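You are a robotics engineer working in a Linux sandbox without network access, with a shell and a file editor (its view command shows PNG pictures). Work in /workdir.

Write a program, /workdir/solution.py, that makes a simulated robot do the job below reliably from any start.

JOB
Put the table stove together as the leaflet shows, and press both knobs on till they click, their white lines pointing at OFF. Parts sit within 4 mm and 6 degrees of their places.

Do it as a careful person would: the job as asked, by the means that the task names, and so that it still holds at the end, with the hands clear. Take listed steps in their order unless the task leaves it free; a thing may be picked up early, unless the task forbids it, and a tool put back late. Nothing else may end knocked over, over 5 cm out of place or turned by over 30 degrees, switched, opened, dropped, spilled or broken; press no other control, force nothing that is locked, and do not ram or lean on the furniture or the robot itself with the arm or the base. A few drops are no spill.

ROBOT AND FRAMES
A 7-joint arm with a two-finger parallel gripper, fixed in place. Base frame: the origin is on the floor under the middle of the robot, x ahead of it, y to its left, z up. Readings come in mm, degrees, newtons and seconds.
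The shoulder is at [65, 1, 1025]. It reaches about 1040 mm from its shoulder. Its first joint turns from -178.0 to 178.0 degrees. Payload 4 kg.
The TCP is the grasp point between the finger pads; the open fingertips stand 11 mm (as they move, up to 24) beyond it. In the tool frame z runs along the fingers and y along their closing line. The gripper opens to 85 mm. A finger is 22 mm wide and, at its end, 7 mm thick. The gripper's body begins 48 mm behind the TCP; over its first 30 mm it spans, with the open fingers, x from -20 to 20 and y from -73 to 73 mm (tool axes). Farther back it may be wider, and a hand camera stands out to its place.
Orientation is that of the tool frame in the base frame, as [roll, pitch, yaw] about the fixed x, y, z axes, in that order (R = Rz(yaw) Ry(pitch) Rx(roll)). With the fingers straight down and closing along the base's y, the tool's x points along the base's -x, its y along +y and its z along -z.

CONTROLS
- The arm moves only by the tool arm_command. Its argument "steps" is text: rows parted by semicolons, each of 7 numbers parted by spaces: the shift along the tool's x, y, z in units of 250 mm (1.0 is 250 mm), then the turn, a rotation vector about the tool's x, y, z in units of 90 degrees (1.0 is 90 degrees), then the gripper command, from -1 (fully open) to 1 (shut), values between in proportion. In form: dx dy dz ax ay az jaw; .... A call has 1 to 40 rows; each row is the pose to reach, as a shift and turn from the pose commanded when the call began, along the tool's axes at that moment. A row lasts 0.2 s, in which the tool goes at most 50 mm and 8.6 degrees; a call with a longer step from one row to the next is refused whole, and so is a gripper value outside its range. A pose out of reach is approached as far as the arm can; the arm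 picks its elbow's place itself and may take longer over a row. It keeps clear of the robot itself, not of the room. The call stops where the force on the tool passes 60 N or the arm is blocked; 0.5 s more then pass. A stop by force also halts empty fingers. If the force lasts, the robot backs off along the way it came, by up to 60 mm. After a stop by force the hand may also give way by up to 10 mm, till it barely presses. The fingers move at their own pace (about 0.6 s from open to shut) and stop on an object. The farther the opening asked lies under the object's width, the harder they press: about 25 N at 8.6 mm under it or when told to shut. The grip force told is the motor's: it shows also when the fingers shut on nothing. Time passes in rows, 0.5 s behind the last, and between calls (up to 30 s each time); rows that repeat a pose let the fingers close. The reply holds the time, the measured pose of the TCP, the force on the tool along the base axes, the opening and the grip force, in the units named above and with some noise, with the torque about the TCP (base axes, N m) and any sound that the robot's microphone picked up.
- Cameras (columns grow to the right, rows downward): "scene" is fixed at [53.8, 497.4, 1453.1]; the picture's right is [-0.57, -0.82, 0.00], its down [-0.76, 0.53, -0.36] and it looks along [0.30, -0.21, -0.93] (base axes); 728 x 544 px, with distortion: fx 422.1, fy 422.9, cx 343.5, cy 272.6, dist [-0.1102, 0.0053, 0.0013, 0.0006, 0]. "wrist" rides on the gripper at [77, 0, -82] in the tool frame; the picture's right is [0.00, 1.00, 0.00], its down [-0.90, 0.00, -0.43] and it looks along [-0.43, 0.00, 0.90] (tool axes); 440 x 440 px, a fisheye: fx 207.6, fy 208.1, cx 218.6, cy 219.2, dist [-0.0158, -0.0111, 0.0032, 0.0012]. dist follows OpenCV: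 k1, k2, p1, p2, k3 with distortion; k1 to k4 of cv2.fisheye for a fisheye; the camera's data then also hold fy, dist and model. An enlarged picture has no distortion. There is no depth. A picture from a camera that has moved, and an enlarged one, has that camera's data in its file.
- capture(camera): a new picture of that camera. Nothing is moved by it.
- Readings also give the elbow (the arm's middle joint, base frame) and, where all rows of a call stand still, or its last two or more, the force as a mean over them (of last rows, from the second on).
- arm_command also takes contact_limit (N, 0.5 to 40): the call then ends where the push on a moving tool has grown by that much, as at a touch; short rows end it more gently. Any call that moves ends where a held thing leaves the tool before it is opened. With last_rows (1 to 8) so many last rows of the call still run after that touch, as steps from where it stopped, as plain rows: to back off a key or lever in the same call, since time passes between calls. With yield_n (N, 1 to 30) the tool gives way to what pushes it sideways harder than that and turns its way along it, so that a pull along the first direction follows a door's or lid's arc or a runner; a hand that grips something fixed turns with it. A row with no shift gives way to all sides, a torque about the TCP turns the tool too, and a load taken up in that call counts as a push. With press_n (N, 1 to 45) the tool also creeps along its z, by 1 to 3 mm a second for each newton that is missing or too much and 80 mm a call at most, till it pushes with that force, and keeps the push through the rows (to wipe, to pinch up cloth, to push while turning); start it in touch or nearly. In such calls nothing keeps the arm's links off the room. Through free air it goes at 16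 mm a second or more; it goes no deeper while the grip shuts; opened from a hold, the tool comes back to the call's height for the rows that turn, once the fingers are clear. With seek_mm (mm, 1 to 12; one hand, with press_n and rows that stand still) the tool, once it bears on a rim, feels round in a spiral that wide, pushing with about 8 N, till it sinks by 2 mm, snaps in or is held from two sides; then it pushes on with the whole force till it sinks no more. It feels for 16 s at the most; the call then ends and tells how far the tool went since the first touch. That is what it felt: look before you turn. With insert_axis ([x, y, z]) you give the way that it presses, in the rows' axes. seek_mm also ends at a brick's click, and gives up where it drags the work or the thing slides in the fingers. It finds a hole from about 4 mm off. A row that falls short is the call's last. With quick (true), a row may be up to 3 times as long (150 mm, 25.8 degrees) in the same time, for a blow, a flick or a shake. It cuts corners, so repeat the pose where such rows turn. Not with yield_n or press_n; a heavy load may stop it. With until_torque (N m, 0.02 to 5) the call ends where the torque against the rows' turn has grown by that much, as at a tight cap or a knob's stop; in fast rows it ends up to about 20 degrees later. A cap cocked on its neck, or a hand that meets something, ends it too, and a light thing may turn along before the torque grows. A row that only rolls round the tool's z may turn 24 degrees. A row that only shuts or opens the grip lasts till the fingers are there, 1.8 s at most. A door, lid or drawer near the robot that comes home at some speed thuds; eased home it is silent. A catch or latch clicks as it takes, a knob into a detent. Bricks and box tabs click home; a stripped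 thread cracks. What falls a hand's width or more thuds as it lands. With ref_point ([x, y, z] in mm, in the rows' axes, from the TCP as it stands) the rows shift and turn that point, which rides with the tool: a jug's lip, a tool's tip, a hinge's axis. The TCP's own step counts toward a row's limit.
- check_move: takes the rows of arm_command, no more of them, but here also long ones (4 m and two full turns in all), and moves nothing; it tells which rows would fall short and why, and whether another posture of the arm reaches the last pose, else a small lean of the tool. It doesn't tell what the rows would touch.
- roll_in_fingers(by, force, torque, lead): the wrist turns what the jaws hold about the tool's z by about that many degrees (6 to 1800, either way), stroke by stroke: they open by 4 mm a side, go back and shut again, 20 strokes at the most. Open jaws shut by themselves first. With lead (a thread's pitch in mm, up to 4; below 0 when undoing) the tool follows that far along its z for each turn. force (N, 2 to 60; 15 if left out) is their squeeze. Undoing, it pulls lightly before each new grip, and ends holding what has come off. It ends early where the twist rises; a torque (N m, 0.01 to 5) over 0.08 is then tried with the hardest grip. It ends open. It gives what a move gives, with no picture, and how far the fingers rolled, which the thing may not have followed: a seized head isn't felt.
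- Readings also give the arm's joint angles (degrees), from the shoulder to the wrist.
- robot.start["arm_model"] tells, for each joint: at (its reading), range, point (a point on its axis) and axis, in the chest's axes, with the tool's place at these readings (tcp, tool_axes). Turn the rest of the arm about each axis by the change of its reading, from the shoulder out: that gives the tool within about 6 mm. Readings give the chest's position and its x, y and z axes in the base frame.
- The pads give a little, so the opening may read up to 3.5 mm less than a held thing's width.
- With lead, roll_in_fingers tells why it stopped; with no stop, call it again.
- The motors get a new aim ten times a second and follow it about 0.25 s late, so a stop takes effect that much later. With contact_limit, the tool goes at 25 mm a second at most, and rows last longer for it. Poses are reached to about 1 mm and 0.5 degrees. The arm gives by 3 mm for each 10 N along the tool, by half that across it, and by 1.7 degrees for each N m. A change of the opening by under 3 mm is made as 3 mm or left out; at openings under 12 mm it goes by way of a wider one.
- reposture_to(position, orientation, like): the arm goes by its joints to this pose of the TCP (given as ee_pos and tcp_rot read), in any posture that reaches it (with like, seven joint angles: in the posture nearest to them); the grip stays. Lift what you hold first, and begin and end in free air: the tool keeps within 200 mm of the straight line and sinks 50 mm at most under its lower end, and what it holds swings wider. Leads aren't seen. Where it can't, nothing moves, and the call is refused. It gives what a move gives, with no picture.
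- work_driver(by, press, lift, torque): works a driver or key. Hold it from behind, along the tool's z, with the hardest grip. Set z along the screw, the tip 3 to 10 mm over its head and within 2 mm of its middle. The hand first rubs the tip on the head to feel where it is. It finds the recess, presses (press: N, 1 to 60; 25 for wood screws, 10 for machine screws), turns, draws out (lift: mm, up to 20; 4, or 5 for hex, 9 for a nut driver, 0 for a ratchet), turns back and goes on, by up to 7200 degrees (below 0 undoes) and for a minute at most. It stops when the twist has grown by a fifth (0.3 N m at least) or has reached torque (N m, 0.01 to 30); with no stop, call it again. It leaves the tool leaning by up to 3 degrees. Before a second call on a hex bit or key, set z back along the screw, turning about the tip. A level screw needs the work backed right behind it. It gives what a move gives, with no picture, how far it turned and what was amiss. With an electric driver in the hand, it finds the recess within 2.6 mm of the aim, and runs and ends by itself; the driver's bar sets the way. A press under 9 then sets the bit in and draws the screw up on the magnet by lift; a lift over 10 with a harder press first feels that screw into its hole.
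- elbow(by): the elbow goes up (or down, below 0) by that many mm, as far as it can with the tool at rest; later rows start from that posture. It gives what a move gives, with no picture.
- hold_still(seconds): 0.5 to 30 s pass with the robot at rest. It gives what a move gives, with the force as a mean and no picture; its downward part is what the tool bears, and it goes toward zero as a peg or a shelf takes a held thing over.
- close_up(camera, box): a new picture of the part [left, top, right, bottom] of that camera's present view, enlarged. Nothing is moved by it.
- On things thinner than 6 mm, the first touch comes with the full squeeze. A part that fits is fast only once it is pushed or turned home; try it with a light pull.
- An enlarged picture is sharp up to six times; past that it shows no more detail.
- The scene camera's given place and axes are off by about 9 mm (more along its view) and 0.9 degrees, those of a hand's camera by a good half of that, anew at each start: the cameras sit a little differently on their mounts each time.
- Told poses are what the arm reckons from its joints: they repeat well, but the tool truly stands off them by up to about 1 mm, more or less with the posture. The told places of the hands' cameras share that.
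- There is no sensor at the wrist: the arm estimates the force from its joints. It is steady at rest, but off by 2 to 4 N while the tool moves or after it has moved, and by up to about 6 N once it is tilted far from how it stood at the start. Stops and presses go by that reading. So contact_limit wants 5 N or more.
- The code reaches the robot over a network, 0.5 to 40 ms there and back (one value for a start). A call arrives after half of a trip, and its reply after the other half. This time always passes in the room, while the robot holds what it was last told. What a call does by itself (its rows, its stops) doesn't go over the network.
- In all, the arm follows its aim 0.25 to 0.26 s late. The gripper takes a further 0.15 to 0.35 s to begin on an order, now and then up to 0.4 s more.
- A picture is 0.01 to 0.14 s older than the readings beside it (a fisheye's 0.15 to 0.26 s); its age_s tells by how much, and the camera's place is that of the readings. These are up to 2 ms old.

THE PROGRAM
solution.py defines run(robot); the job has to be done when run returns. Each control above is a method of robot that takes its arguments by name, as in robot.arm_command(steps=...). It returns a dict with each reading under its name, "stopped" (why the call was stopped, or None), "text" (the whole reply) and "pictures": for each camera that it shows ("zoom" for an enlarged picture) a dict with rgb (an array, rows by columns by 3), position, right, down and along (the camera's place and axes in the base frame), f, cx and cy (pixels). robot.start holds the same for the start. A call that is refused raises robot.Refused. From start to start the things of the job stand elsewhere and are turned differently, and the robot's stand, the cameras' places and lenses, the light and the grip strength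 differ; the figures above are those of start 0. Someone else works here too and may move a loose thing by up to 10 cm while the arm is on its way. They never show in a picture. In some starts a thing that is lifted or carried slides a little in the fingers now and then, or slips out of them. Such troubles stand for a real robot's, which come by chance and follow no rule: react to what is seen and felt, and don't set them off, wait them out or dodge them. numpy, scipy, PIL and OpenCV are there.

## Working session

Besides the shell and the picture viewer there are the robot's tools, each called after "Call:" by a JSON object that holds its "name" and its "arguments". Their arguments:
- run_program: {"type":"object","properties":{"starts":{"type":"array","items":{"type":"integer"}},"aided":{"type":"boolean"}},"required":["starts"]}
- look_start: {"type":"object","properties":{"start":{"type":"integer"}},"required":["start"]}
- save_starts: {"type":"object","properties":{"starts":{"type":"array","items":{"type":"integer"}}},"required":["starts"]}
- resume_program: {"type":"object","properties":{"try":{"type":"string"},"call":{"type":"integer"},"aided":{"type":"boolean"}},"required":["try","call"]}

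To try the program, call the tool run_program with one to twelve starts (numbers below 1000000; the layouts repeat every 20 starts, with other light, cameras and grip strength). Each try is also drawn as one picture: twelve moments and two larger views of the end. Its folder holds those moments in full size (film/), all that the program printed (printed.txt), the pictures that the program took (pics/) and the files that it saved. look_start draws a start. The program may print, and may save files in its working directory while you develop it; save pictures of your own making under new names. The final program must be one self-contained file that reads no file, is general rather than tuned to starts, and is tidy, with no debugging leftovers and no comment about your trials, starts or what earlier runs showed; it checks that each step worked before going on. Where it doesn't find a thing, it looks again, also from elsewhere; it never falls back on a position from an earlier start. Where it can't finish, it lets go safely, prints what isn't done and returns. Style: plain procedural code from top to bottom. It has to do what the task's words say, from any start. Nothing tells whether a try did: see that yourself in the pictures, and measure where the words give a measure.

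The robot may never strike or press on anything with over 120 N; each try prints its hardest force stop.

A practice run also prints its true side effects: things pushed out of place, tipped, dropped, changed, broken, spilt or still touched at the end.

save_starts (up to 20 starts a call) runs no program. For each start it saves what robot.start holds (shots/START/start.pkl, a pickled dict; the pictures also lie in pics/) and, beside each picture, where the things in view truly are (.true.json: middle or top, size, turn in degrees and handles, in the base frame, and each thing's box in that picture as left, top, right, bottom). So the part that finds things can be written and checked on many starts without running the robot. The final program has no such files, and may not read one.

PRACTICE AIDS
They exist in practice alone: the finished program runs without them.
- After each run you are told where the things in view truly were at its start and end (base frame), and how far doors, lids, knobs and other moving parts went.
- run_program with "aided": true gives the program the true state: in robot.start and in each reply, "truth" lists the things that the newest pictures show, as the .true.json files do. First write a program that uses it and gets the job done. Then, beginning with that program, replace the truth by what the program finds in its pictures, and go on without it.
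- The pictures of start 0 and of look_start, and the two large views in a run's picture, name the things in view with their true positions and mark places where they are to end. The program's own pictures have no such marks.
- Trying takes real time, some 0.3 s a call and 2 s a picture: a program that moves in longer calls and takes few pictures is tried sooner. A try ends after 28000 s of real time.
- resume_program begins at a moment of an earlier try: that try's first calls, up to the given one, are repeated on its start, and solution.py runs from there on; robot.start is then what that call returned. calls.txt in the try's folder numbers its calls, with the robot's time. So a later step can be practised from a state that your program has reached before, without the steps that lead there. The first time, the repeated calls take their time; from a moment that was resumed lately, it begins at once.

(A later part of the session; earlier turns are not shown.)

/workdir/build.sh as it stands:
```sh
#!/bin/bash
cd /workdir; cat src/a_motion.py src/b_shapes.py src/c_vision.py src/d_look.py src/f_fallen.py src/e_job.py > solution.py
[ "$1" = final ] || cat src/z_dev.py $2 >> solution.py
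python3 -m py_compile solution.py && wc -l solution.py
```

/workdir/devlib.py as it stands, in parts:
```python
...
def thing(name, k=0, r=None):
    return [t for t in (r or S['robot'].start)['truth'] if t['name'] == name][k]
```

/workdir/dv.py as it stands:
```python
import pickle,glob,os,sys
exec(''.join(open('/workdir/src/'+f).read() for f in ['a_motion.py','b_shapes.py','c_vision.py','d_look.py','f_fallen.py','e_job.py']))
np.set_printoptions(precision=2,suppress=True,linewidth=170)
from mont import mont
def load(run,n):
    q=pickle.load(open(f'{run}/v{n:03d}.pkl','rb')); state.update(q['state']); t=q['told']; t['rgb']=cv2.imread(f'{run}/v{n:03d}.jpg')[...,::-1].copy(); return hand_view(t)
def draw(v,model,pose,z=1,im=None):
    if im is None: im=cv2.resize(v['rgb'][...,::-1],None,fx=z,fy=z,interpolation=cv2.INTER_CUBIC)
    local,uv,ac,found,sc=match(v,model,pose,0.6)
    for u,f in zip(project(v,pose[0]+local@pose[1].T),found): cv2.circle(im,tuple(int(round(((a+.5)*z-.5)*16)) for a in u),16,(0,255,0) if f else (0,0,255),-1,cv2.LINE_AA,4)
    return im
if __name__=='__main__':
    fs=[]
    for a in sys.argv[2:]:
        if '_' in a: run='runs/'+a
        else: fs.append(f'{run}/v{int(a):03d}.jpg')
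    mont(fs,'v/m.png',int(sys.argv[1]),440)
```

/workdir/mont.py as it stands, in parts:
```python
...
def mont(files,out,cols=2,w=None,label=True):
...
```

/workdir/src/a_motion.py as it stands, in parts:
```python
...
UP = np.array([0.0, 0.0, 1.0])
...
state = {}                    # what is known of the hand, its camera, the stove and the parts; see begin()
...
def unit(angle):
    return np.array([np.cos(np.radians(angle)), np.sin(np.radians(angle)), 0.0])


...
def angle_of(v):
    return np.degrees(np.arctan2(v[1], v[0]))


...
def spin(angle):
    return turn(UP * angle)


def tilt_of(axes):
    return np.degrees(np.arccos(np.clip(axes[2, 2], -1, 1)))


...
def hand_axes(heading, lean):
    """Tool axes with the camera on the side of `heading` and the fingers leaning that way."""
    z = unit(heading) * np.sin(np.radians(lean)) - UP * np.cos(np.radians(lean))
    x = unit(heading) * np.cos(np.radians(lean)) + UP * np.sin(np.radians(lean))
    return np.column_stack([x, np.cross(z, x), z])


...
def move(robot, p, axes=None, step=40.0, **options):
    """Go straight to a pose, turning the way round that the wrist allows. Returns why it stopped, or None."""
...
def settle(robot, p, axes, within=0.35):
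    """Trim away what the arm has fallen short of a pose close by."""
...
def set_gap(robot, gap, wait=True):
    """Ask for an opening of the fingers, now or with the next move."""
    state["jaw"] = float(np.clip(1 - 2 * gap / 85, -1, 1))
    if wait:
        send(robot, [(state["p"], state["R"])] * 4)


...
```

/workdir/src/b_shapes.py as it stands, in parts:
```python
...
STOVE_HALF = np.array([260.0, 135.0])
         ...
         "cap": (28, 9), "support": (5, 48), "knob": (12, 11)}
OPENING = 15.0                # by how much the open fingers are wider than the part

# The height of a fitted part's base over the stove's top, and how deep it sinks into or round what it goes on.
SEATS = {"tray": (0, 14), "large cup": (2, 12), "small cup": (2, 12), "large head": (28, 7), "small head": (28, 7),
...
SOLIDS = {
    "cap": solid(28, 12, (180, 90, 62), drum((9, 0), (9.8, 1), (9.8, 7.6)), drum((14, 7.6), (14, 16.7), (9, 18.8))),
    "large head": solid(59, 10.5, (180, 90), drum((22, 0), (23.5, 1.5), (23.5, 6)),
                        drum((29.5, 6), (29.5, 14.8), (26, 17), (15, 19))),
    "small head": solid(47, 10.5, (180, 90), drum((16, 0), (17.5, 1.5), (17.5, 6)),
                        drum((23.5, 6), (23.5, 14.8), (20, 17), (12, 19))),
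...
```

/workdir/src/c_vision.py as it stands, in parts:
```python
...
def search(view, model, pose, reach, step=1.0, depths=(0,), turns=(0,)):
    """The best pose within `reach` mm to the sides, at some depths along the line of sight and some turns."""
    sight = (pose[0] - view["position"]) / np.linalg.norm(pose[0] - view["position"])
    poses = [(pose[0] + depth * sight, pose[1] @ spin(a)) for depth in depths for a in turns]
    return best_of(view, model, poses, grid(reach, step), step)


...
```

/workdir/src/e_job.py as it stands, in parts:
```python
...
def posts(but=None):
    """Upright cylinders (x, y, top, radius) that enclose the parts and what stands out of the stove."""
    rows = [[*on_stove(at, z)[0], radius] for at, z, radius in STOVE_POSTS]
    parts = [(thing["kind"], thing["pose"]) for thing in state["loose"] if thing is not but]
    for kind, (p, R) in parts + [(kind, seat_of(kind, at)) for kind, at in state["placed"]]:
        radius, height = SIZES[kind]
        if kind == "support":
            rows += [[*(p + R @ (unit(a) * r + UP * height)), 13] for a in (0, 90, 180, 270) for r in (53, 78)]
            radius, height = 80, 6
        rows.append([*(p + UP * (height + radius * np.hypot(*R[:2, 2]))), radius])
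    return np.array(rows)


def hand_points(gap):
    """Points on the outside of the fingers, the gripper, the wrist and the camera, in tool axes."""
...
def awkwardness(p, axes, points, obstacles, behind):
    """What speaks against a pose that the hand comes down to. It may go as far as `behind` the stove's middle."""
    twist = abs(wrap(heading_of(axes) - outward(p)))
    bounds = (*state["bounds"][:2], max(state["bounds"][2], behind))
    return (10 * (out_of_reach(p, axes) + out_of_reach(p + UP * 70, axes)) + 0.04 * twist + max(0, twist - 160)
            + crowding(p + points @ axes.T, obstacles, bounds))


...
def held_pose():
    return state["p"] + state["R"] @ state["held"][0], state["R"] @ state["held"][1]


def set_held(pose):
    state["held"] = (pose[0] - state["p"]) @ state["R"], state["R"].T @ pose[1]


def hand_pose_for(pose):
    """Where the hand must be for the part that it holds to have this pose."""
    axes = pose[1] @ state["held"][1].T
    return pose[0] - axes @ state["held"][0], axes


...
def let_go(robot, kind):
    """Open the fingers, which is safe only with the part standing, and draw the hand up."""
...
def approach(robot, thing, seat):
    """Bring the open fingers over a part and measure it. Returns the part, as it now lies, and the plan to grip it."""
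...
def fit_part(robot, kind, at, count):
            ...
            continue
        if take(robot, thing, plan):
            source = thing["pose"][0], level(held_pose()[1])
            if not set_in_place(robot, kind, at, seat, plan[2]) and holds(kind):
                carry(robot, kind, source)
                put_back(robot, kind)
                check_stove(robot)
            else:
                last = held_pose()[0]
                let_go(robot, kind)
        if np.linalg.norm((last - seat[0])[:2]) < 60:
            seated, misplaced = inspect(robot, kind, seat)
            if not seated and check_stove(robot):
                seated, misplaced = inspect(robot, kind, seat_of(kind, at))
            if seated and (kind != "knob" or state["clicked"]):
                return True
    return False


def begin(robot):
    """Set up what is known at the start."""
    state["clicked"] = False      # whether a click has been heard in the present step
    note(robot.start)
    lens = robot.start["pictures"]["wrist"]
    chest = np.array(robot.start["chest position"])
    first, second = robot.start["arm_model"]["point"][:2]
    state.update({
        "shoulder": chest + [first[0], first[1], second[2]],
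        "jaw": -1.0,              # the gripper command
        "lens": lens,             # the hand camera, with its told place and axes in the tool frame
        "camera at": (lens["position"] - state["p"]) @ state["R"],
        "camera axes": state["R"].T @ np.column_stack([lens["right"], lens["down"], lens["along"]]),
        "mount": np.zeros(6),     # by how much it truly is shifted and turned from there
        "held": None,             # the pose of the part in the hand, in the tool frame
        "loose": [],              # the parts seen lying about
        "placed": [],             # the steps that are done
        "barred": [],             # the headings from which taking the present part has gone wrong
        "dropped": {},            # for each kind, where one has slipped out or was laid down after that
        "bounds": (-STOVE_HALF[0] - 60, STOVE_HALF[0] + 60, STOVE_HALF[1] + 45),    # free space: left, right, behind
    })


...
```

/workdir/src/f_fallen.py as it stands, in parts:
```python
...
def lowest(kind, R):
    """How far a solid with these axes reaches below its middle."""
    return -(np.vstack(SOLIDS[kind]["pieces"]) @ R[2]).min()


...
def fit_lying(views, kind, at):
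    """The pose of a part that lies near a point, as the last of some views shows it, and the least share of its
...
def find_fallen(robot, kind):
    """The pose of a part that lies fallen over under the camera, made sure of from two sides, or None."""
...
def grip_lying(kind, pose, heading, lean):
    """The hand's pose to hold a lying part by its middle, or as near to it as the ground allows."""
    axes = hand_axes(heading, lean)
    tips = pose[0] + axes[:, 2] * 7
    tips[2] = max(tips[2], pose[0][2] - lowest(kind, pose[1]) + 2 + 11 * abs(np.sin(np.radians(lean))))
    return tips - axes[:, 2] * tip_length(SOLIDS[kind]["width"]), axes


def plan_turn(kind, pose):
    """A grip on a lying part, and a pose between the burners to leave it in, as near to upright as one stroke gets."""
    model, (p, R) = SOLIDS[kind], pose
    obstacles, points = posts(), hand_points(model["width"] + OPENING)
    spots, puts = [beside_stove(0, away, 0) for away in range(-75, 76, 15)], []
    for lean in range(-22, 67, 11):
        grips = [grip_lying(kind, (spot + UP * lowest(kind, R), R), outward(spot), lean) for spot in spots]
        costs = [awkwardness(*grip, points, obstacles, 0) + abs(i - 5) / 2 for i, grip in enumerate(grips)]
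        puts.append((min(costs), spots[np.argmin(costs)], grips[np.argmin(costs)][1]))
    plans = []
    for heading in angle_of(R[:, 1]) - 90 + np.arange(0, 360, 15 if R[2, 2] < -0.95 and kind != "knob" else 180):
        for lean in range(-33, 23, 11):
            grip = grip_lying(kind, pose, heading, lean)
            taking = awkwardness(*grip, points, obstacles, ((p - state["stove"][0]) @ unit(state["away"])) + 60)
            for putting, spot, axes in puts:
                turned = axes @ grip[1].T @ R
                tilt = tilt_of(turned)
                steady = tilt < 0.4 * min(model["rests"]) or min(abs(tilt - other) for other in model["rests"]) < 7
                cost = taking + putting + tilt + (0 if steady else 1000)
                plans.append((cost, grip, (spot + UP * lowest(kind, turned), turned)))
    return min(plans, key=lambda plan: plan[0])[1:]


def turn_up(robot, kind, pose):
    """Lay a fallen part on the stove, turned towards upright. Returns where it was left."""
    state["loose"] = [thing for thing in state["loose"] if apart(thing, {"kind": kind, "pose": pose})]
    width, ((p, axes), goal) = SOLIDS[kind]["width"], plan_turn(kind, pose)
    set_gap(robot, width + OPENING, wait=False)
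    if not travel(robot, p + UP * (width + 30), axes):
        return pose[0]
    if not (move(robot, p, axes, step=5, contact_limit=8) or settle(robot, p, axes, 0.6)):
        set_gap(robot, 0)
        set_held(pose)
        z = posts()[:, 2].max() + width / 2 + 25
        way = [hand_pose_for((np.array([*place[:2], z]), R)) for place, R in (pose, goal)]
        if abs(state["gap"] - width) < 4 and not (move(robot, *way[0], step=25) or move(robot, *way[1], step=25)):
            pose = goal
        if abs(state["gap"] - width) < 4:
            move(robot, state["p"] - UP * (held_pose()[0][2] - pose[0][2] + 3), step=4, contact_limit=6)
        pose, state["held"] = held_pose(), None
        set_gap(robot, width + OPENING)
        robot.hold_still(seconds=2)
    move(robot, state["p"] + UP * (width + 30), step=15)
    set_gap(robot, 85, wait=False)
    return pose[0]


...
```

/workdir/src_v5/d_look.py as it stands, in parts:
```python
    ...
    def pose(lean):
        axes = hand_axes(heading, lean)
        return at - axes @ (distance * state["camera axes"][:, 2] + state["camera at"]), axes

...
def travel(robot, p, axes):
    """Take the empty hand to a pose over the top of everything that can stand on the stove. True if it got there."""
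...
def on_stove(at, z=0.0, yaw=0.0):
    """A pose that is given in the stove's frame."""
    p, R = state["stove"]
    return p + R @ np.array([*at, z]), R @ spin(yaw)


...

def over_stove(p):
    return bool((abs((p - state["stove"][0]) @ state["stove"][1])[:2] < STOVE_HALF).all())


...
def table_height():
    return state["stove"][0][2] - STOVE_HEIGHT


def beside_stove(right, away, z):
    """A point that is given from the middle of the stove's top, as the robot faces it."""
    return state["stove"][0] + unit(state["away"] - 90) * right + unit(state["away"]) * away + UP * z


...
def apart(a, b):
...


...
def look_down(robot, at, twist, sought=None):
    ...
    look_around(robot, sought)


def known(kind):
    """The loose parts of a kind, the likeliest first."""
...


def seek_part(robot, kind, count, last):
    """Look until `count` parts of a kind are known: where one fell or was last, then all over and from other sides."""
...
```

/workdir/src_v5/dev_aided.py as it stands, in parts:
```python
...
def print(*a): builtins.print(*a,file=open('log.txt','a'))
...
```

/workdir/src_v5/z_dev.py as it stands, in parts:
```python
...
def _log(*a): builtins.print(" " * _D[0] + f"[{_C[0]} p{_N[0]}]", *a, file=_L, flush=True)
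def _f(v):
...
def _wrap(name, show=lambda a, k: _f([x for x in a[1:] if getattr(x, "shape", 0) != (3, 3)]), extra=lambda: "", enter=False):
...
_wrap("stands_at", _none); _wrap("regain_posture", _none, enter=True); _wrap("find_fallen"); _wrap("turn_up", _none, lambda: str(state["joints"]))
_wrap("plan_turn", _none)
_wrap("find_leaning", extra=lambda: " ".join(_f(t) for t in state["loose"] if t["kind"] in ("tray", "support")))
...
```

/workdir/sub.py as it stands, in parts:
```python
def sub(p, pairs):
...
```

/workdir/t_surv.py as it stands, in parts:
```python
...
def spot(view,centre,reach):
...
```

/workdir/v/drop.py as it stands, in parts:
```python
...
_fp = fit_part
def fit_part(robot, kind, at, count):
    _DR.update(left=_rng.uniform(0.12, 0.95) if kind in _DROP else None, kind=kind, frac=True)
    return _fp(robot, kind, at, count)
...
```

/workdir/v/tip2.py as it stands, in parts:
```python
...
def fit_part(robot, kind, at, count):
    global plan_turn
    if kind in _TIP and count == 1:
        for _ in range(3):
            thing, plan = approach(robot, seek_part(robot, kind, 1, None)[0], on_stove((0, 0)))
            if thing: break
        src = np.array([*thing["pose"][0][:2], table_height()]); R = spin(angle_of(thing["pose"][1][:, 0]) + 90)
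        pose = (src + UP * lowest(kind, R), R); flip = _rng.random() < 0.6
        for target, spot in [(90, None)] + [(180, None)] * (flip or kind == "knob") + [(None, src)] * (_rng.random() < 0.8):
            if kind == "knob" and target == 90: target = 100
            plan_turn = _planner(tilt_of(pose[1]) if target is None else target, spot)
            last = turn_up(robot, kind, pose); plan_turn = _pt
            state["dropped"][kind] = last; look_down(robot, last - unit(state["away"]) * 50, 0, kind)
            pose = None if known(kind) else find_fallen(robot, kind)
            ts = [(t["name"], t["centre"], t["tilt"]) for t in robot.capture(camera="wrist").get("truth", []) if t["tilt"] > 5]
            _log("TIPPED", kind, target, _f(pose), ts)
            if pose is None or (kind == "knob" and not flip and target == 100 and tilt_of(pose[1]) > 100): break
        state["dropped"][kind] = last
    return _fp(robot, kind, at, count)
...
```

```bash
cd /workdir && for s in 1 6 12 16 18 19; do echo "== $s"; grep "DROP" runs/033_start$s/log.txt | cut -c1-170; done; grep -n "DROP knob" -A70 runs/033_start16/log.txt | grep -v "fit_lying.* 0\.[0-6][0-9])\|look_around" | tail -60 | cut -c1-190
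```

```text
== 1
  [155 p44] DROP large cup from [-148.  -79.   31.] to (array([-232., -224.,  -54.]), 'tilt', 0, 'foot', -70)
  [220 p59] DROP small cup from [ 245. -222.   30.] to (array([ 250., -231.,  -54.]), 'tilt', 0, 'foot', -70)
  [320 p81] DROP small head from [ 150. -166.   49.] to (array([ 214., -190.,  -61.]), 'tilt', 180, 'foot', -70)
  [444 p113] DROP cap from [ -35. -156.   63.] to (array([-150., -218.,  -61.]), 'tilt', 180, 'foot', -70)
  [645 p166] DROP knob from [ -72. -208.   30.] to (array([ -75., -207.,  -57.]), 'tilt', 0, 'foot', -70)
  [719 p180] DROP knob from [  44. -153.   30.] to (array([  54., -166.,  -57.]), 'tilt', 0, 'foot', -70)
== 6
  [165 p49] DROP large cup from [-158. -174.   30.] to (array([-300., -214.,  -54.]), 'tilt', 180, 'foot', -70)
  [264 p74] DROP small cup from [141. -54.  30.] to (array([170., -98.,  16.]), 'tilt', 0, 'foot', 0)
  [366 p96] DROP small head from [ 192. -244.   50.] to (array([ 210., -230.,  -46.]), 'tilt', 90, 'foot', -76)
  [459 p118] DROP cap from [-106.  -41.   62.] to (array([-147.,  -72.,    9.]), 'tilt', 180, 'foot', 0)
  [692 p183] DROP knob from [  73. -177.   30.] to (array([ 111., -153.,  -58.]), 'tilt', 121, 'foot', -82)
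== 12
  [153 p44] DROP large cup from [-225. -199.   30.] to (array([-325., -167.,  -55.]), 'tilt', 180, 'foot', -71)
  [283 p91] DROP small cup from [180. -93.  30.] to (array([ 207., -211.,  -45.]), 'tilt', 148, 'foot', -76)
== 16
  [213 p66] DROP large cup from [-116.  -88.   31.] to (array([-131., -272.,  -54.]), 'tilt', 180, 'foot', -70)
  [335 p98] DROP small cup from [ 255. -203.   30.] to (array([ 358., -252.,  -54.]), 'tilt', 180, 'foot', -70)
  [468 p132] DROP small head from [185. -68.  51.] to (array([ 225., -101.,    9.]), 'tilt', 0, 'foot', 0)
  [549 p154] DROP cap from [ 47. -93.  63.] to (array([ 108., -125.,    9.]), 'tilt', 0, 'foot', 0)
  [709 p188] DROP knob from [  33. -223.   30.] to (array([ -30., -253.,  -57.]), 'tilt', 0, 'foot', -70)
  [789 p203] DROP knob from [  98. -219.   30.] to (array([  10., -162.,  -58.]), 'tilt', 121, 'foot', -82)
== 18
  [160 p44] DROP large cup from [-319. -222.   30.] to (array([-251., -277.,  -55.]), 'tilt', 180, 'foot', -71)
  [282 p81] DROP small cup from [ 257. -140.   30.] to (array([ 510.,  257., -795.]), 'tilt', 0, 'foot', -811)
== 19
  [176 p49] DROP large cup from [-269. -166.   30.] to (array([-234., -195.,  -52.]), 'tilt', 0, 'foot', -68)
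 [248 p64] DROP small cup from [ 307. -218.   79.] to (array([ 304., -197.,  -50.]), 'tilt', 52, 'foot', -85)
  [375 p97] DROP small head from [ 154. -118.   50.] to (array([ 151., -154.,  -59.]), 'tilt', 0, 'foot', -68)
  [440 p110] DROP cap from [ -77. -215.   63.] to (array([ -81., -227.,  -59.]), 'tilt', 0, 'foot', -68)
  [568 p139] DROP knob from [ -46. -153.   29.] to (array([ -53., -155.,  -56.]), 'tilt', 121, 'foot', -80)
320-  [795 p205] measure (knob [286.8 407.3 739.5]y0.0t0.0 3) -> ([286.2 405.6 739.5]y-126.0t0.0 0.49) 
321-  [796 p206] measure (knob [178.3 184.3 739.5]y0.0t0.0 3) -> ([178.1 182.2 739.5]y164.0t0.0 0.25) 
324-  [803 p213] fit_lying (knob [286.2 409.2 739.5]) -> ([285.8 409.1 747.7]y-96.2t120.2 0.98) 
325-  [807 p214] fit_lying (knob [286.2 409.2 739.5]) -> ([284.7 406.8 750.3]y-97.0t118.5 0.96) 
326-  [807 p214] stands_at  -> False 
327- [807 p214] find_fallen (knob) -> [284.7 406.8 750.3]y-97.0t118.5 
328-  [807 p214] plan_turn  -> ([283.8 398.5 764.9]y-96.5t147.0 [430.8 532.6 822.2]y54.9t173.5) 
329- [814 p214] turn_up  -> [284.7 406.8 750.3] [61.2, 20.2, 16.5, 128.7, -81.7, 24.7, -69.0]
330-  [820 p216] measure (knob [287.2 405.5 739.5]y0.0t0.0 3) -> ([288.1 405.  739.5]y179.2t0.0 0.38) 
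331-  [821 p217] measure (knob [171.2 253.5 739.5]y0.0t0.0 3) -> ([169.7 251.8 739.5]y47.8t0.0 0.34) 
332-  [822 p218] measure (knob [487.2 408.5 809.5]y0.0t0.0 3) -> ([483.8 407.1 809.5]y-15.4t0.0 0.34) 
334-  [829 p225] fit_lying (knob [284.7 406.8 739.5]) -> ([285.8 407.2 747.4]y-94.7t118.3 0.98) 
335-  [833 p226] fit_lying (knob [284.7 406.8 739.5]) -> ([285.1 406.9 749.9]y-97.1t118.5 0.98) 
336-  [833 p226] stands_at  -> False 
337- [833 p226] find_fallen (knob) -> [285.1 406.9 749.9]y-97.1t118.5 
338-  [833 p226] plan_turn  -> ([284.1 398.6 764.5]y-96.4t147.0 [430.8 532.6 822.2]y54.8t173.5) 
339- [840 p226] turn_up  -> [285.1 406.9 749.9] [57.3, 19.9, 11.2, 128.6, -81.3, 22.4, -69.3]
340-  [846 p228] measure (knob [286.1 404.3 739.5]y0.0t0.0 3) -> ([283.5 404.3 739.5]y-11.8t0.0 0.41) 
341-  [847 p229] measure (knob [171.6 252.3 739.5]y0.0t0.0 3) -> ([172.8 251.1 739.5]y57.5t0.0 0.30) 
343-  [854 p236] fit_lying (knob [285.1 406.9 739.5]) -> ([285.9 407.  747.3]y-94.3t118.4 0.98) 
344-  [858 p237] fit_lying (knob [285.1 406.9 739.5]) -> ([285.  406.6 750.2]y-96.8t118.2 0.98) 
345-  [858 p237] stands_at  -> False 
346- [858 p237] find_fallen (knob) -> [285.  406.6 750.2]y-96.8t118.2 
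347-  [858 p237] plan_turn  -> ([284.  398.3 764.6]y-96.5t147.0 [430.8 532.6 822.2]y55.0t173.2) 
348- [865 p237] turn_up  -> [285.  406.6 750.2] [60.5, 20.1, 15.7, 129.1, -83.2, 24.5, -67.5]
349-  [871 p239] measure (knob [288.1 403.1 739.5]y0.0t0.0 3) -> ([290.7 405.1 739.5]y179.6t0.0 0.38) 
351-  [878 p246] fit_lying (knob [285.  406.6 739.5]) -> ([285.9 406.8 747.7]y-94.5t118.6 0.98) 
352-  [882 p247] fit_lying (knob [285.  406.6 739.5]) -> ([284.9 406.7 750.1]y-96.4t118.2 0.98) 
353-  [882 p247] stands_at  -> False 
354- [882 p247] find_fallen (knob) -> [284.9 406.7 750.1]y-96.4t118.2 
355-  [882 p247] plan_turn  -> ([284.  398.4 764.5]y-96.5t147.0 [430.8 532.6 822.2]y55.2t173.2) 
356- [889 p247] turn_up  -> [284.9 406.7 750.1] [59.9, 20.1, 14.6, 128.8, -81.6, 23.7, -69.0]
357-  [895 p249] measure (knob [287.7 404.1 739.5]y0.0t0.0 3) -> ([289.5 404.5 739.5]y167.5t0.0 0.28) 
358-  [896 p250] measure (knob [167.2 256.6 739.5]y0.0t0.0 3) -> ([168.6 255.4 739.5]y-33.5t0.0 0.40) 
360-  [903 p257] fit_lying (knob [284.9 406.7 739.5]) -> ([285.9 407.2 747.1]y-94.5t118.2 0.98) 
361-  [907 p258] fit_lying (knob [284.9 406.7 739.5]) -> ([284.7 406.8 750.1]y-96.9t118.4 0.98) 
362-  [907 p258] stands_at  -> False 
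363- [907 p258] find_fallen (knob) -> [284.7 406.8 750.1]y-96.9t118.4 
364-  [907 p258] plan_turn  -> ([283.8 398.5 764.6]y-96.4t147.0 [430.8 532.6 822.2]y54.9t173.4) 
365- [914 p258] turn_up  -> [284.7 406.8 750.1] [61.0, 20.4, 16.2, 128.7, -82.3, 24.8, -68.1]
366-  [920 p260] measure (knob [287.5 405.2 739.5]y0.0t0.0 3) -> ([290.  405.  739.5]y-24.5t0.0 0.41) 
367-  [921 p261] measure (knob [170.5 252.7 739.5]y0.0t0.0 3) -> ([169.3 255.3 739.5]y103.1t0.0 0.30) 
369-  [928 p268] fit_lying (knob [284.7 406.8 739.5]) -> ([285.9 407.  747.4]y-94.9t118.5 0.98) 
370-  [932 p269] fit_lying (knob [284.7 406.8 739.5]) -> ([285.  406.7 750.2]y-96.6t118.1 0.98) 
371-  [932 p269] stands_at  -> False 
372- [932 p269] find_fallen (knob) -> [285.  406.7 750.2]y-96.6t118.1 
373-  [932 p269] plan_turn  -> ([284.  398.4 764.6]y-96.5t147.0 [430.8 532.6 822.2]y55.1t173.1) 
374- [939 p269] turn_up  -> [285.  406.7 750.2] [60.3, 20.2, 15.0, 129.1, -83.4, 23.7, -67.4]
375-  [945 p271] measure (knob [287.7 404.1 739.5]y0.0t0.0 3) -> ([286.3 404.6 739.5]y173.2t0.0 0.38) 
376-  [946 p272] measure (knob [487.2 408.1 809.5]y0.0t0.0 3) -> ([482.8 407.4 809.5]y-15.3t0.0 0.38) 
378-  [950 p274] measure (knob [286.5 406.8 739.5]y0.0t0.0 3) -> ([286.2 405.5 739.5]y50.1t0.0 0.46) 
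380-  [956 p280] fit_lying (knob [285.5 407.8 739.5]) -> ([285.9 409.  747.7]y-97.1t120.4 0.98) 
381-  [960 p281] fit_lying (knob [285.5 407.8 739.5]) -> ([285.  406.9 749.9]y-97.2t118.3 0.98) 
382-  [960 p281] stands_at  -> False 
383- [960 p281] find_fallen (knob) -> [285.  406.9 749.9]y-97.2t118.3 
384-  [960 p281] plan_turn  -> ([284.1 398.6 764.4]y-96.5t147.0 [430.8 532.6 822.2]y54.8t173.3) 
385- [967 p281] turn_up  -> [285.  406.9 749.9] [61.8, 20.1, 17.1, 128.8, -82.1, 24.9, -68.4]
386-  [973 p283] measure (knob [288.4 404.7 739.5]y0.0t0.0 3) -> ([289.9 404.7 739.5]y176.6t0.0 0.41) 
387-  [974 p284] measure (knob [170.9 252.2 739.5]y0.0t0.0 3) -> ([172.2 250.4 739.5]y56.6t0.0 0.30) 
388-  [975 p285] measure (knob [486.4 408.2 809.5]y0.0t0.0 3) -> ([482.9 409.5 809.5]y-23.8t0.0 0.34) 
```

```bash
cd /workdir && grep -n "DROP small cup" -A400 runs/033_start12/log.txt | grep -v "fit_lying.* 0\.[0-5][0-9])\|look_around\|measure.* 0\.[0-4][0-9])" | cut -c1-190 | head -50; for s in 6 19; do echo == $s; grep -n "DROP knob" -A70 runs/033_start$s/log.txt | grep "find_fallen\|plan_turn\|turn_up\|STOP" | head -8 | cut -c1-190; done
```

```text
109:  [283 p91] DROP small cup from [180. -93.  30.] to (array([ 207., -211.,  -45.]), 'tilt', 148, 'foot', -76)
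110- [283 p91] set_in_place  -> False 
116-  [298 p102] fit_lying (small cup [462.5 176.3 740.8]) -> ([462.4 175.  752. ]y174.1t175.3 0.72) 
117-  [302 p103] fit_lying (small cup [462.5 176.3 740.8]) -> ([463.3 176.9 764.2]y34.7t49.1 0.62) 
122- [302 p103] find_fallen (small cup) -> None 
128-  [316 p114] fit_lying (small cup [464.1 179.2 740.8]) -> ([463.6 177.8 764.5]y48.8t53.4 0.75) 
129-  [320 p115] fit_lying (small cup [464.1 179.2 740.8]) -> ([464.4 176.6 763.9]y41.0t56.1 0.68) 
134- [320 p115] find_fallen (small cup) -> None 
141- [330 p122] find_fallen (small cup) -> None 
145-  [341 p131] fit_lying (small cup [197.2 414.6 740.8]) -> ([193.6 419.5 764.7]y176.3t50.7 0.60) 
146-  [341 p131] fit_lying (small cup [ 63.7 389.6 740.8]) -> ([ 63.8 387.8 764.5]y-5.8t54.9 0.66) 
149-  [341 p131] fit_lying (small cup [197.2 796.6 740.8]) -> ([197.2 796.1 767.4]y143.4t51.4 0.62) 
150- [341 p131] find_fallen (small cup) -> None 
160- [353 p141] find_fallen (small cup) -> None 
164-  [364 p150] fit_lying (small cup [360.3  42.4 740.8]) -> ([360.   44.7 764.6]y2.6t53.3 0.62) 
165-  [364 p150] fit_lying (small cup [465.3 173.4 740.8]) -> ([461.9 179.4 750.5]y-178.4t169.8 0.75) 
166-  [368 p151] fit_lying (small cup [465.3 173.4 740.8]) -> ([462.2 174.3 749.8]y172.8t172.6 0.65) 
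170- [368 p151] find_fallen (small cup) -> None 
177- [378 p158] find_fallen (small cup) -> None 
186- [389 p167] find_fallen (small cup) -> None 
191-  [401 p177] fit_lying (small cup [199.1 410.6 740.8]) -> ([195.7 410.5 764.4]y-146.9t55.3 0.68) 
196- [401 p177] find_fallen (small cup) -> None 
201-  [413 p187] fit_lying (small cup [467.2 179.3 740.8]) -> ([459.6 174.7 764.9]y-151.7t49.5 0.70) 
203-  [413 p187] fit_lying (small cup [254.7  88.3 740.8]) -> ([255.2  87.4 764.7]y10.2t58.2 0.60) 
206- [413 p187] find_fallen (small cup) -> None 
207- [413 p187] > regain_posture 
208-  [415 p187] move_by_joints ([ 397.5  385.5 1017.1]) -> None [39.9, 23.0, -14.5, 84.6, 8.8, 63.4, -15.5]
209- [415 p187] regain_posture  -> None 
216-  [427 p197] fit_lying (small cup [232.8 231.3 740.8]) -> ([234.8 229.7 764.5]y34.7t59.7 0.62) 
219- [427 p197] find_fallen (small cup) -> None 
228- [439 p206] find_fallen (small cup) -> None 
233-  [451 p216] fit_lying (small cup [464.4 174.3 740.8]) -> ([461.2 179.1 750.4]y179.2t178.7 0.90) 
234-  [455 p217] fit_lying (small cup [464.4 174.3 740.8]) -> ([462.4 174.5 748.7]y179.7t179.2 0.80) 
235-  [455 p217] stands_at  -> False 
236- [455 p217] find_fallen (small cup) -> [462.4 174.5 748.7]y179.7t179.2 
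237-  [455 p217] plan_turn  -> ([466.2 167.8 766.1]y-60.3t147.0 [490.5 465.5 834.6]y-44.1t92.8) 
238- [470 p217] turn_up  -> [491.2 465.5 833.9] [82.8, 42.1, 52.1, 122.7, 38.2, -40.5, -54.4]
243-  [484 p228] fit_lying (small cup [491.2 465.5 810.8]) -> ([493.4 473.7 818.5]y-168.0t178.4 0.72) 
244-  [484 p228] > regain_posture 
245-   [486 p228] move_by_joints ([ 397.5  385.5 1017.1]) -> None [38.3, 23.4, -16.6, 84.4, 9.4, 63.7, -15.8]
246-  [486 p228] regain_posture  -> None 
248-  [490 p229] fit_lying (small cup [488.4 472.8 810.8]) -> ([490.9 469.5 834.5]y-54.4t56.6 0.85) 
249-  [495 p230] fit_lying (small cup [488.4 472.8 810.8]) -> ([493.7 477.3 818.8]y179.2t179.7 0.60) 
250-  [495 p230] fit_lying (small cup [288.9 644.3 810.8]) -> ([290.6 645.1 836.8]y-172.8t97.7 0.62) 
254- [495 p230] find_fallen (small cup) -> None 
255- [497 p230] SHORT [339.8 782.5 938.1] [345.7 765.  937.2] [84.1, 78.0, 16.9, 2.4, 24.3, 84.1, -69.8] out of reach, approached as far as the arm can: row 9 (row 9: joint 4 at its end (1 i
260-  [506 p238] fit_lying (small cup [309.5 778.  740.8]) -> ([298.1 784.2 764.3]y5.8t84.6 0.65) 
263- [506 p238] find_fallen (small cup) -> None 
265-  [515 p245] fit_lying (small cup [627.6 375.4 810.8]) -> ([621.6 367.5 834.1]y77.8t90.6 0.60) 
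270- [515 p245] find_fallen (small cup) -> None 
== 6
278- [711 p195] find_fallen (knob) -> [508.4 330.4 750.2]y-100.9t118.4 
279-  [711 p195] plan_turn  -> ([506.8 322.2 764.7]y-101.1t147.0 [553.7 538.3 822.7]y47.6t173.4) 
280- [718 p195] turn_up  -> [508.4 330.4 750.2] [27.8, 32.0, 10.6, 103.9, -57.2, 41.1, -77.2]
288- [737 p207] find_fallen (knob) -> [508.3 330.6 750. ]y-99.9t118.6 
289-  [737 p207] plan_turn  -> ([506.7 322.4 764.6]y-101.0t147.0 [553.7 538.3 822.7]y48.0t173.6) 
290- [744 p207] turn_up  -> [508.3 330.6 750. ] [29.9, 32.2, 13.6, 103.7, -58.2, 42.6, -76.2]
298- [763 p219] find_fallen (knob) -> [508.3 330.7 750. ]y-99.2t118.9 
299-  [763 p219] plan_turn  -> ([506.7 322.5 764.7]y-101.0t147.0 [553.7 538.3 822.8]y48.3t173.9) 
== 19
241- [610 p156] find_fallen (knob) -> [301.3 453.7 748.3]y-165.3t119.2 
242-  [610 p156] plan_turn  -> ([295.8 452.  763.1]y16.9t158.0 [478.4 531.4 820.5]y-130.4t119.2) 
243- [616 p156] turn_up  -> [301.3 453.7 748.3] [92.3, 30.7, 27.7, 104.1, 6.5, 34.8, -57.8]
251- [634 p168] find_fallen (knob) -> [301.1 453.5 747.9]y-162.6t118.5 
252-  [634 p168] plan_turn  -> ([295.6 451.7 762.6]y17.6t158.0 [478.4 531.4 820.7]y-128.4t118.5) 
253- [640 p168] turn_up  -> [301.1 453.5 747.9] [91.6, 30.2, 26.8, 104.5, 6.9, 34.1, -57.3]
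261- [658 p180] find_fallen (knob) -> [301.2 453.3 748.1]y-162.4t118.4 
262-  [658 p180] plan_turn  -> ([295.7 451.6 762.8]y17.8t158.0 [478.4 531.4 820.7]y-128.4t118.4) 
```

```bash
cd /workdir && cat > t10.py <<'E'
exec(open("dv.py").read().split("if __name__")[0])
import re
ims=[]
for run,n,kind,at in (('033_start12',103,'small cup',[462.5,176.3,740.8]),('033_start12',217,'small cup',[464.4,174.3,740.8]),('033_start12',224,'small cup',[491.2,465.5,810.8]),('033_start12',230,'small cup',[488.4,472.8,810.8])):
    v=load('runs/'+run,n); pose,q=fit_lying([v],kind,np.array(at)); print(n,q,pose[0],tilt_of(pose[1]))
    ims.append(cv2.resize(draw(v,SOLIDS[kind],pose),(440,440)))
for run in ('033_start6','033_start16'):
    L=open(f'runs/{run}/log.txt').read().split('\n'); k=0
    for i,l in enumerate(L):
        if re.search(r'find_fallen \(.*cup\) -> \[',l):
            for j in range(i-1,i-4,-1):
                mm=re.search(r'p(\d+)\] fit_lying \((.*?) \[(.*?)\].*t([\d.]+) ([\d.]+)\)',L[j])
                if mm: break
            kind=mm.group(2); v=load('runs/'+run,int(mm.group(1))); pose,q=fit_lying([v],kind,np.array(mm.group(3).split(),float)); print(run,mm.group(1),kind,q,tilt_of(pose[1]))
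            ims.append(cv2.resize(draw(v,SOLIDS[kind],pose),(440,440)))
mont(ims[:12],'v/m.png',4,380)
E
python3 t10.py
```

```text
103 0.6976744186046512 [463.94 176.38 765.16] 55.55280323583184
217 0.6590909090909091 [463.82 176.29 763.46] 55.13889322931523
224 0.75 [493.27 473.43 818.8 ] 179.66379506988963
230 0.7 [497.46 475.   819.08] 170.71225368722844
033_start6 60 large cup 0.975 179.55645075400258
033_start16 77 large cup 0.9 178.9242612857283
033_start16 110 small cup 0.9 175.9059607530955
```

View /workdir/v/m.png

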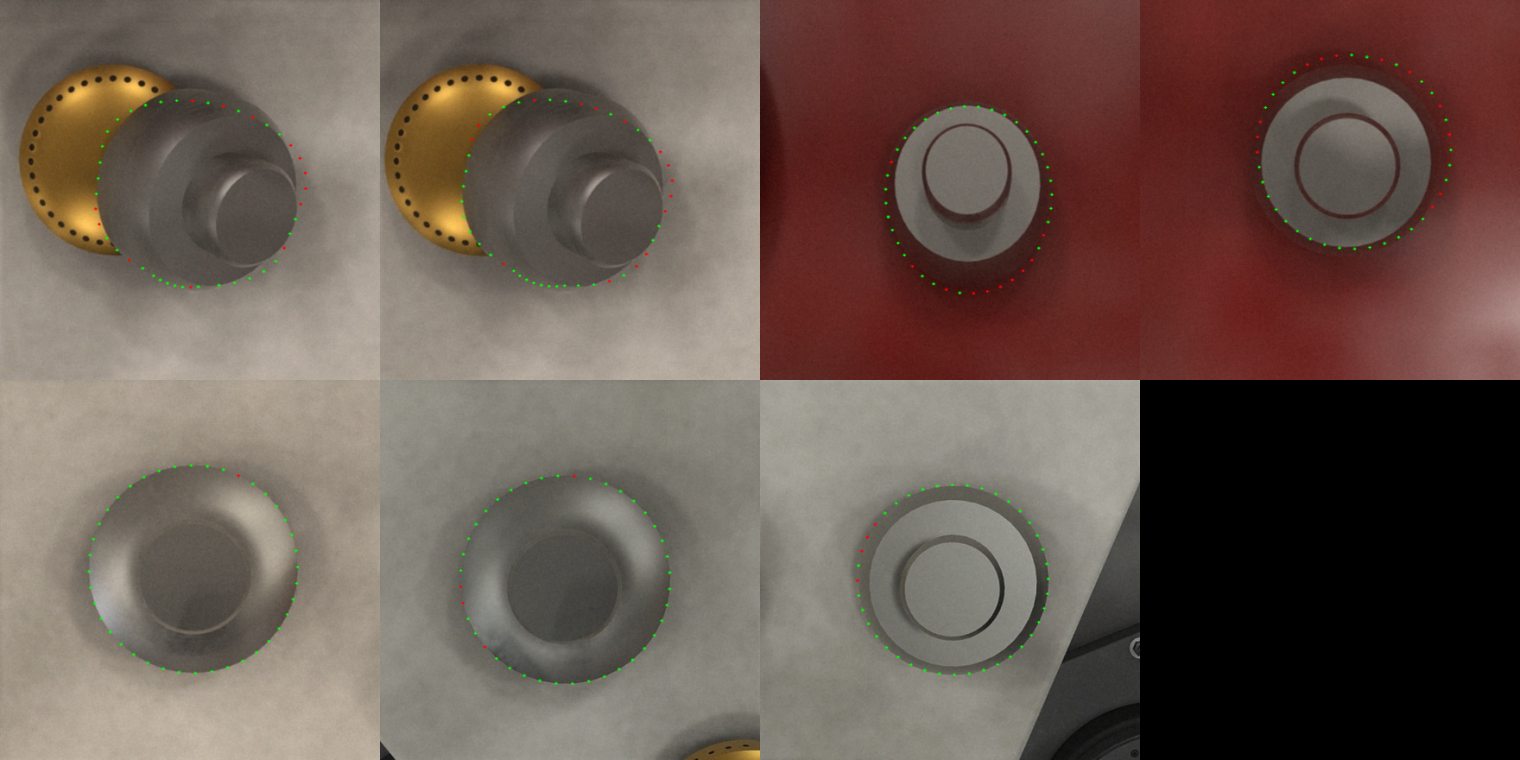

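```bash
cd /workdir && python3 - <<'E'
from sub import sub
sub('src/f_fallen.py',[
(('def turn_up(robot, kind, pose):',None),'''def pinch(robot, kind, pose, p, axes):
    """Bring the hand down to a grip on a part that it is to move, and shut the fingers. True if it got there."""
    state["loose"] = [thing for thing in state["loose"] if apart(thing, {"kind": kind, "pose": pose})]
    set_gap(robot, SOLIDS[kind]["width"] + OPENING, wait=False)
    if not travel(robot, p + UP * (SOLIDS[kind]["width"] + 30), axes):
        return False
    if move(robot, p, axes, step=5, contact_limit=8) or settle(robot, p, axes, 0.6):
        return False
    set_gap(robot, 0)
    set_held(pose)
    return True


def leave(robot, kind, pose):
    """Open the fingers, let the part settle, and draw the hand up. Returns where the part was left."""
    left, state["held"] = (held_pose() if state["held"] else pose)[0], None
    set_gap(robot, SOLIDS[kind]["width"] + OPENING)
    robot.hold_still(seconds=2)
    move(robot, state["p"] + UP * (SOLIDS[kind]["width"] + 30), step=15)
    set_gap(robot, 85, wait=False)
    return left


def pull_clear(robot, kind, pose):
    """Drag a part away from the stove's side, pinching it along that side. Returns where it was left."""
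    room, out = off_the_stove(pose[0])
    grips = [grip_lying(kind, (pose[0] + out * max(0, 17 - room), pose[1]), angle_of(-out), a) for a in (11, 22, 33)]
    points = hand_points(SOLIDS[kind]["width"] + OPENING)
    if pinch(robot, kind, pose, *min(grips, key=lambda grip: awkwardness(*grip, points, posts(), 300))):
        move(robot, state["p"] + out * (ELBOW_ROOM + 25 - room) + UP, step=5, contact_limit=12)
    return leave(robot, kind, pose)


def turn_up(robot, kind, pose):
    """Lay a fallen part on the stove, turned towards upright. Returns where it was left."""
    width, (grip, goal) = SOLIDS[kind]["width"], plan_turn(kind, pose)
    if pinch(robot, kind, pose, *grip):
        z = posts()[:, 2].max() + width / 2 + 25
        way = [hand_pose_for((np.array([*place[:2], z]), R)) for place, R in (pose, goal)]
        if abs(state["gap"] - width) < 4 and not (move(robot, *way[0], step=25) or move(robot, *way[1], step=25)):
            pose = goal
        if abs(state["gap"] - width) < 4:
            move(robot, state["p"] - UP * (held_pose()[0][2] - pose[0][2] + 3), step=4, contact_limit=6)
    return leave(robot, kind, pose)


def stand_up(robot, kind, count):
    """If a part lies fallen over under the camera, turn it stroke by stroke until it is seen standing."""
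    for _ in range(6):
        pose = None if len(known(kind)) >= count else find_fallen(robot, kind)
        if pose is None:
            break
        state["dropped"][kind] = (pull_clear if cramped(pose[0]) else turn_up)(robot, kind, pose)
        look_down(robot, state["dropped"][kind] - unit(state["away"]) * 50, 0, kind)
'''),
('''    obstacles, points = posts(), hand_points(model["width"] + OPENING)
''','''    obstacles, points = posts(but={"kind": kind, "pose": pose}), hand_points(model["width"] + OPENING)
'''),
])
sub('src/d_look.py',[
('''def over_stove(p):
    return bool((abs((p - state["stove"][0]) @ state["stove"][1])[:2] < STOVE_HALF).all())
''','''def off_the_stove(p):
    """How far a point is beyond the stove's nearest side, and the direction that leads away from that side."""
    local = ((p - state["stove"][0]) @ state["stove"][1])[:2]
    side = (abs(local) - STOVE_HALF).argmax()
    return abs(local[side]) - STOVE_HALF[side], state["stove"][1][:, side] * np.sign(local[side])


def over_stove(p):
    return bool(off_the_stove(p)[0] < 0)


def cramped(p):
    return 0 < off_the_stove(p)[0] < ELBOW_ROOM
''')])
sub('src/b_shapes.py',[
('''OPENING = 15.0                # by how much the open fingers are wider than the part
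''','''OPENING = 15.0                # by how much the open fingers are wider than the part
ELBOW_ROOM = 60.0             # nearer to the stove's side than this, a part cannot be gripped in every way
''')])
sub('src/e_job.py',[
('''    parts = [(thing["kind"], thing["pose"]) for thing in state["loose"] if thing is not but]
''','''    parts = [(thing["kind"], thing["pose"]) for thing in state["loose"] if but is None or apart(thing, but)]
'''),
('''                last = held_pose()[0]
                let_go(robot, kind)
''','''                last = held_pose()[0]
                let_go(robot, kind)
        elif state["barred"] and kind in SOLIDS and cramped(last):
            last = pull_clear(robot, kind, (last + UP * lowest(kind, thing["pose"][1]), thing["pose"][1]))
            state["barred"] = []
''')])
E
sed -i 's/ELBOW_ROOM = 60.0             /HAND_ROOM = 60.0              /; s/ELBOW_ROOM/HAND_ROOM/' src/*.py; grep -n "HAND_ROOM" src/*.py; grep -n "posts(" src/*.py
```

```text
src/b_shapes.py:36:HAND_ROOM = 60.0              # nearer to the stove's side than this, a part cannot be gripped in every way
src/d_look.py:99:    return 0 < off_the_stove(p)[0] < HAND_ROOM
src/f_fallen.py:157:        move(robot, state["p"] + out * (HAND_ROOM + 25 - room) + UP, step=5, contact_limit=12)
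src/e_job.py:5:def posts(but=None):
src/e_job.py:71:    kind, obstacles = thing["kind"], posts(but=thing)
src/e_job.py:224:    obstacles = posts()
src/f_fallen.py:89:            travel(robot, *min(sides, key=lambda side: awkwardness(*side, hand_points(85), posts(), 0)))
src/f_fallen.py:108:    obstacles, points = posts(but={"kind": kind, "pose": pose}), hand_points(model["width"] + OPENING)
src/f_fallen.py:156:    if pinch(robot, kind, pose, *min(grips, key=lambda grip: awkwardness(*grip, points, posts(), 300))):
src/f_fallen.py:165:        z = posts()[:, 2].max() + width / 2 + 25
```

```bash
cd /workdir && python3 - <<'E'
from sub import sub
sub('src/f_fallen.py',[
('posts(but={"kind": kind, "pose": pose})','posts()'),
('''    state["loose"] = [thing for thing in state["loose"] if apart(thing, {"kind": kind, "pose": pose})]
    set_gap(robot, SOLIDS''','''    set_gap(robot, SOLIDS'''),
('''    """Open the fingers, let the part settle, and draw the hand up. Returns where the part was left."""
    left, state["held"] = (held_pose() if state["held"] else pose)[0], None
''','''    """Note where the part is left, open the fingers, let it settle, and draw the hand up."""
    state["dropped"][kind], state["held"] = (held_pose() if state["held"] else pose)[0], None
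'''),
('''    set_gap(robot, 85, wait=False)
    return left
''','''    set_gap(robot, 85, wait=False)
'''),
('''pinching it along that side. Returns where it was left."""''','''pinching it along that side."""'''),
('''contact_limit=12)
    return leave(''','''contact_limit=12)
    leave('''),
('''turned towards upright. Returns where it was left."""''','''turned towards upright."""'''),
('''contact_limit=6)
    return leave(''','''contact_limit=6)
    leave('''),
('''        state["dropped"][kind] = (pull_clear if cramped(pose[0]) else turn_up)(robot, kind, pose)
''','''        state["loose"] = [thing for thing in state["loose"] if apart(thing, {"kind": kind, "pose": pose})]
        if cramped(pose[0]):
            pull_clear(robot, kind, pose)
        else:
            turn_up(robot, kind, pose)
'''),
])
sub('src/e_job.py',[
('if but is None or apart(thing, but)]','if thing is not but]'),
('''            last = pull_clear(robot, kind, (last + UP''','''            pull_clear(robot, kind, (last + UP'''),
('''# for each kind, where one has slipped out or was laid down after that''','''# for each kind, where one has slipped out or was last laid down out of place'''),
])
sub('src/z_dev.py',[('_wrap("plan_turn", _none)','_wrap("plan_turn", _none); _wrap("pull_clear", lambda a, k: _f(a[1:3]) + _f(off_the_stove(a[2][0])[0]), lambda: str(state["dropped"])); _wrap("pinch", _none, lambda: str(state["gap"]))')])
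E
sed -i 's/last = turn_up(robot, kind, pose); plan_turn = _pt/turn_up(robot, kind, pose); last = state["dropped"][kind]; plan_turn = _pt/' v/tip2.py
cat > v/wall.py <<'E'
# dev stress: put each small part down close to the stove's wall, standing or dropped from a height, before its turn
_rng = np.random.default_rng(); _fp = fit_part
_NAME={'drip tray':'tray','large burner cup':'large cup','small burner cup':'small cup','large burner head':'large head','small burner head':'small head','simmer cap':'cap','pan support':'support','stove knob':'knob'}
def fit_part(robot, kind, at, count):
    if kind in SOLIDS and (kind in ("knob", "cap") or _rng.random() < 0.5):
        for _ in range(3):
            thing, plan = approach(robot, seek_part(robot, kind, 1, None)[0], on_stove((0, 0)))
            if thing: break
        src = np.array([*thing["pose"][0][:2], table_height()]); R = spin(angle_of(thing["pose"][1][:, 0]))
        pose = (src + UP * lowest(kind, R), R); state["loose"] = [t for t in state["loose"] if t is not thing]
        w = SOLIDS[kind]["width"]
        if pinch(robot, kind, pose, *grip_lying(kind, pose, state["away"], 15)):
            spots = [beside_stove(_rng.uniform(-220, 220), -135 - w / 2 - _rng.uniform(4, 16), -70) for _ in range(12)]
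            ps = posts()[5:]; spot = max(spots, key=lambda s: min(30, (np.linalg.norm(ps[:, :2] - s[:2], axis=1) - ps[:, 3] - w / 2).min()))
            tip = _rng.choice([0, 0, 40, 50]) if kind in ("knob", "cap") else 0
            axes = hand_axes(state["away"] + _rng.uniform(-15, 15), 15 + tip); Q = axes @ state["held"][1]
            move(robot, state["p"] + UP * 110, step=20)
            goal = hand_pose_for((spot + UP * (lowest(kind, Q) + (22 if tip else 1)), Q))
            move(robot, goal[0] + UP * 110, goal[1], step=25); move(robot, *goal, step=6, contact_limit=8)
        leave(robot, kind, pose)
        if not tip and _rng.random() < 0.5: del state["dropped"][kind]; look_down(robot, spot - unit(state["away"]) * 50, 0, kind)
        ts = [t for c in ("scene", "wrist") for t in robot.capture(camera=c).get("truth", []) if _NAME.get(t["name"]) == kind]
        t = min(ts, key=lambda t: np.linalg.norm(np.array(t["centre"])[:2] - spot[:2])) if ts else None
        _log("WALL", kind, tip, t and (round(off_the_stove(np.array(t["centre"]))[0]), "tilt", t["tilt"]))
    return _fp(robot, kind, at, count)
E
(echo '_DROP = {"cap", "knob"}'; sed 's/_rng.uniform(0.12, 0.95)/_rng.uniform(0.55, 0.95)/' v/drop.py) > v/drop3.py
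./build.sh dev v/wall.py; sed -n '/^def pinch/,$p' src/f_fallen.py
```

```text
1607 solution.py
def pinch(robot, kind, pose, p, axes):
    """Bring the hand down to a grip on a part that it is to move, and shut the fingers. True if it got there."""
    set_gap(robot, SOLIDS[kind]["width"] + OPENING, wait=False)
    if not travel(robot, p + UP * (SOLIDS[kind]["width"] + 30), axes):
        return False
    if move(robot, p, axes, step=5, contact_limit=8) or settle(robot, p, axes, 0.6):
        return False
    set_gap(robot, 0)
    set_held(pose)
    return True


def leave(robot, kind, pose):
    """Note where the part is left, open the fingers, let it settle, and draw the hand up."""
    state["dropped"][kind], state["held"] = (held_pose() if state["held"] else pose)[0], None
    set_gap(robot, SOLIDS[kind]["width"] + OPENING)
    robot.hold_still(seconds=2)
    move(robot, state["p"] + UP * (SOLIDS[kind]["width"] + 30), step=15)
    set_gap(robot, 85, wait=False)


def pull_clear(robot, kind, pose):
    """Drag a part away from the stove's side, pinching it along that side."""
    room, out = off_the_stove(pose[0])
    grips = [grip_lying(kind, (pose[0] + out * max(0, 17 - room), pose[1]), angle_of(-out), a) for a in (11, 22, 33)]
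    points = hand_points(SOLIDS[kind]["width"] + OPENING)
    if pinch(robot, kind, pose, *min(grips, key=lambda grip: awkwardness(*grip, points, posts(), 300))):
        move(robot, state["p"] + out * (HAND_ROOM + 25 - room) + UP, step=5, contact_limit=12)
    leave(robot, kind, pose)


def turn_up(robot, kind, pose):
    """Lay a fallen part on the stove, turned towards upright."""
    width, (grip, goal) = SOLIDS[kind]["width"], plan_turn(kind, pose)
    if pinch(robot, kind, pose, *grip):
        z = posts()[:, 2].max() + width / 2 + 25
        way = [hand_pose_for((np.array([*place[:2], z]), R)) for place, R in (pose, goal)]
        if abs(state["gap"] - width) < 4 and not (move(robot, *way[0], step=25) or move(robot, *way[1], step=25)):
            pose = goal
        if abs(state["gap"] - width) < 4:
            move(robot, state["p"] - UP * (held_pose()[0][2] - pose[0][2] + 3), step=4, contact_limit=6)
    leave(robot, kind, pose)


def stand_up(robot, kind, count):
    """If a part lies fallen over under the camera, turn it stroke by stroke until it is seen standing."""
    for _ in range(6):
        pose = None if len(known(kind)) >= count else find_fallen(robot, kind)
        if pose is None:
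            break
        state["loose"] = [thing for thing in state["loose"] if apart(thing, {"kind": kind, "pose": pose})]
        if cramped(pose[0]):
            pull_clear(robot, kind, pose)
        else:
            turn_up(robot, kind, pose)
        look_down(robot, state["dropped"][kind] - unit(state["away"]) * 50, 0, kind)
```

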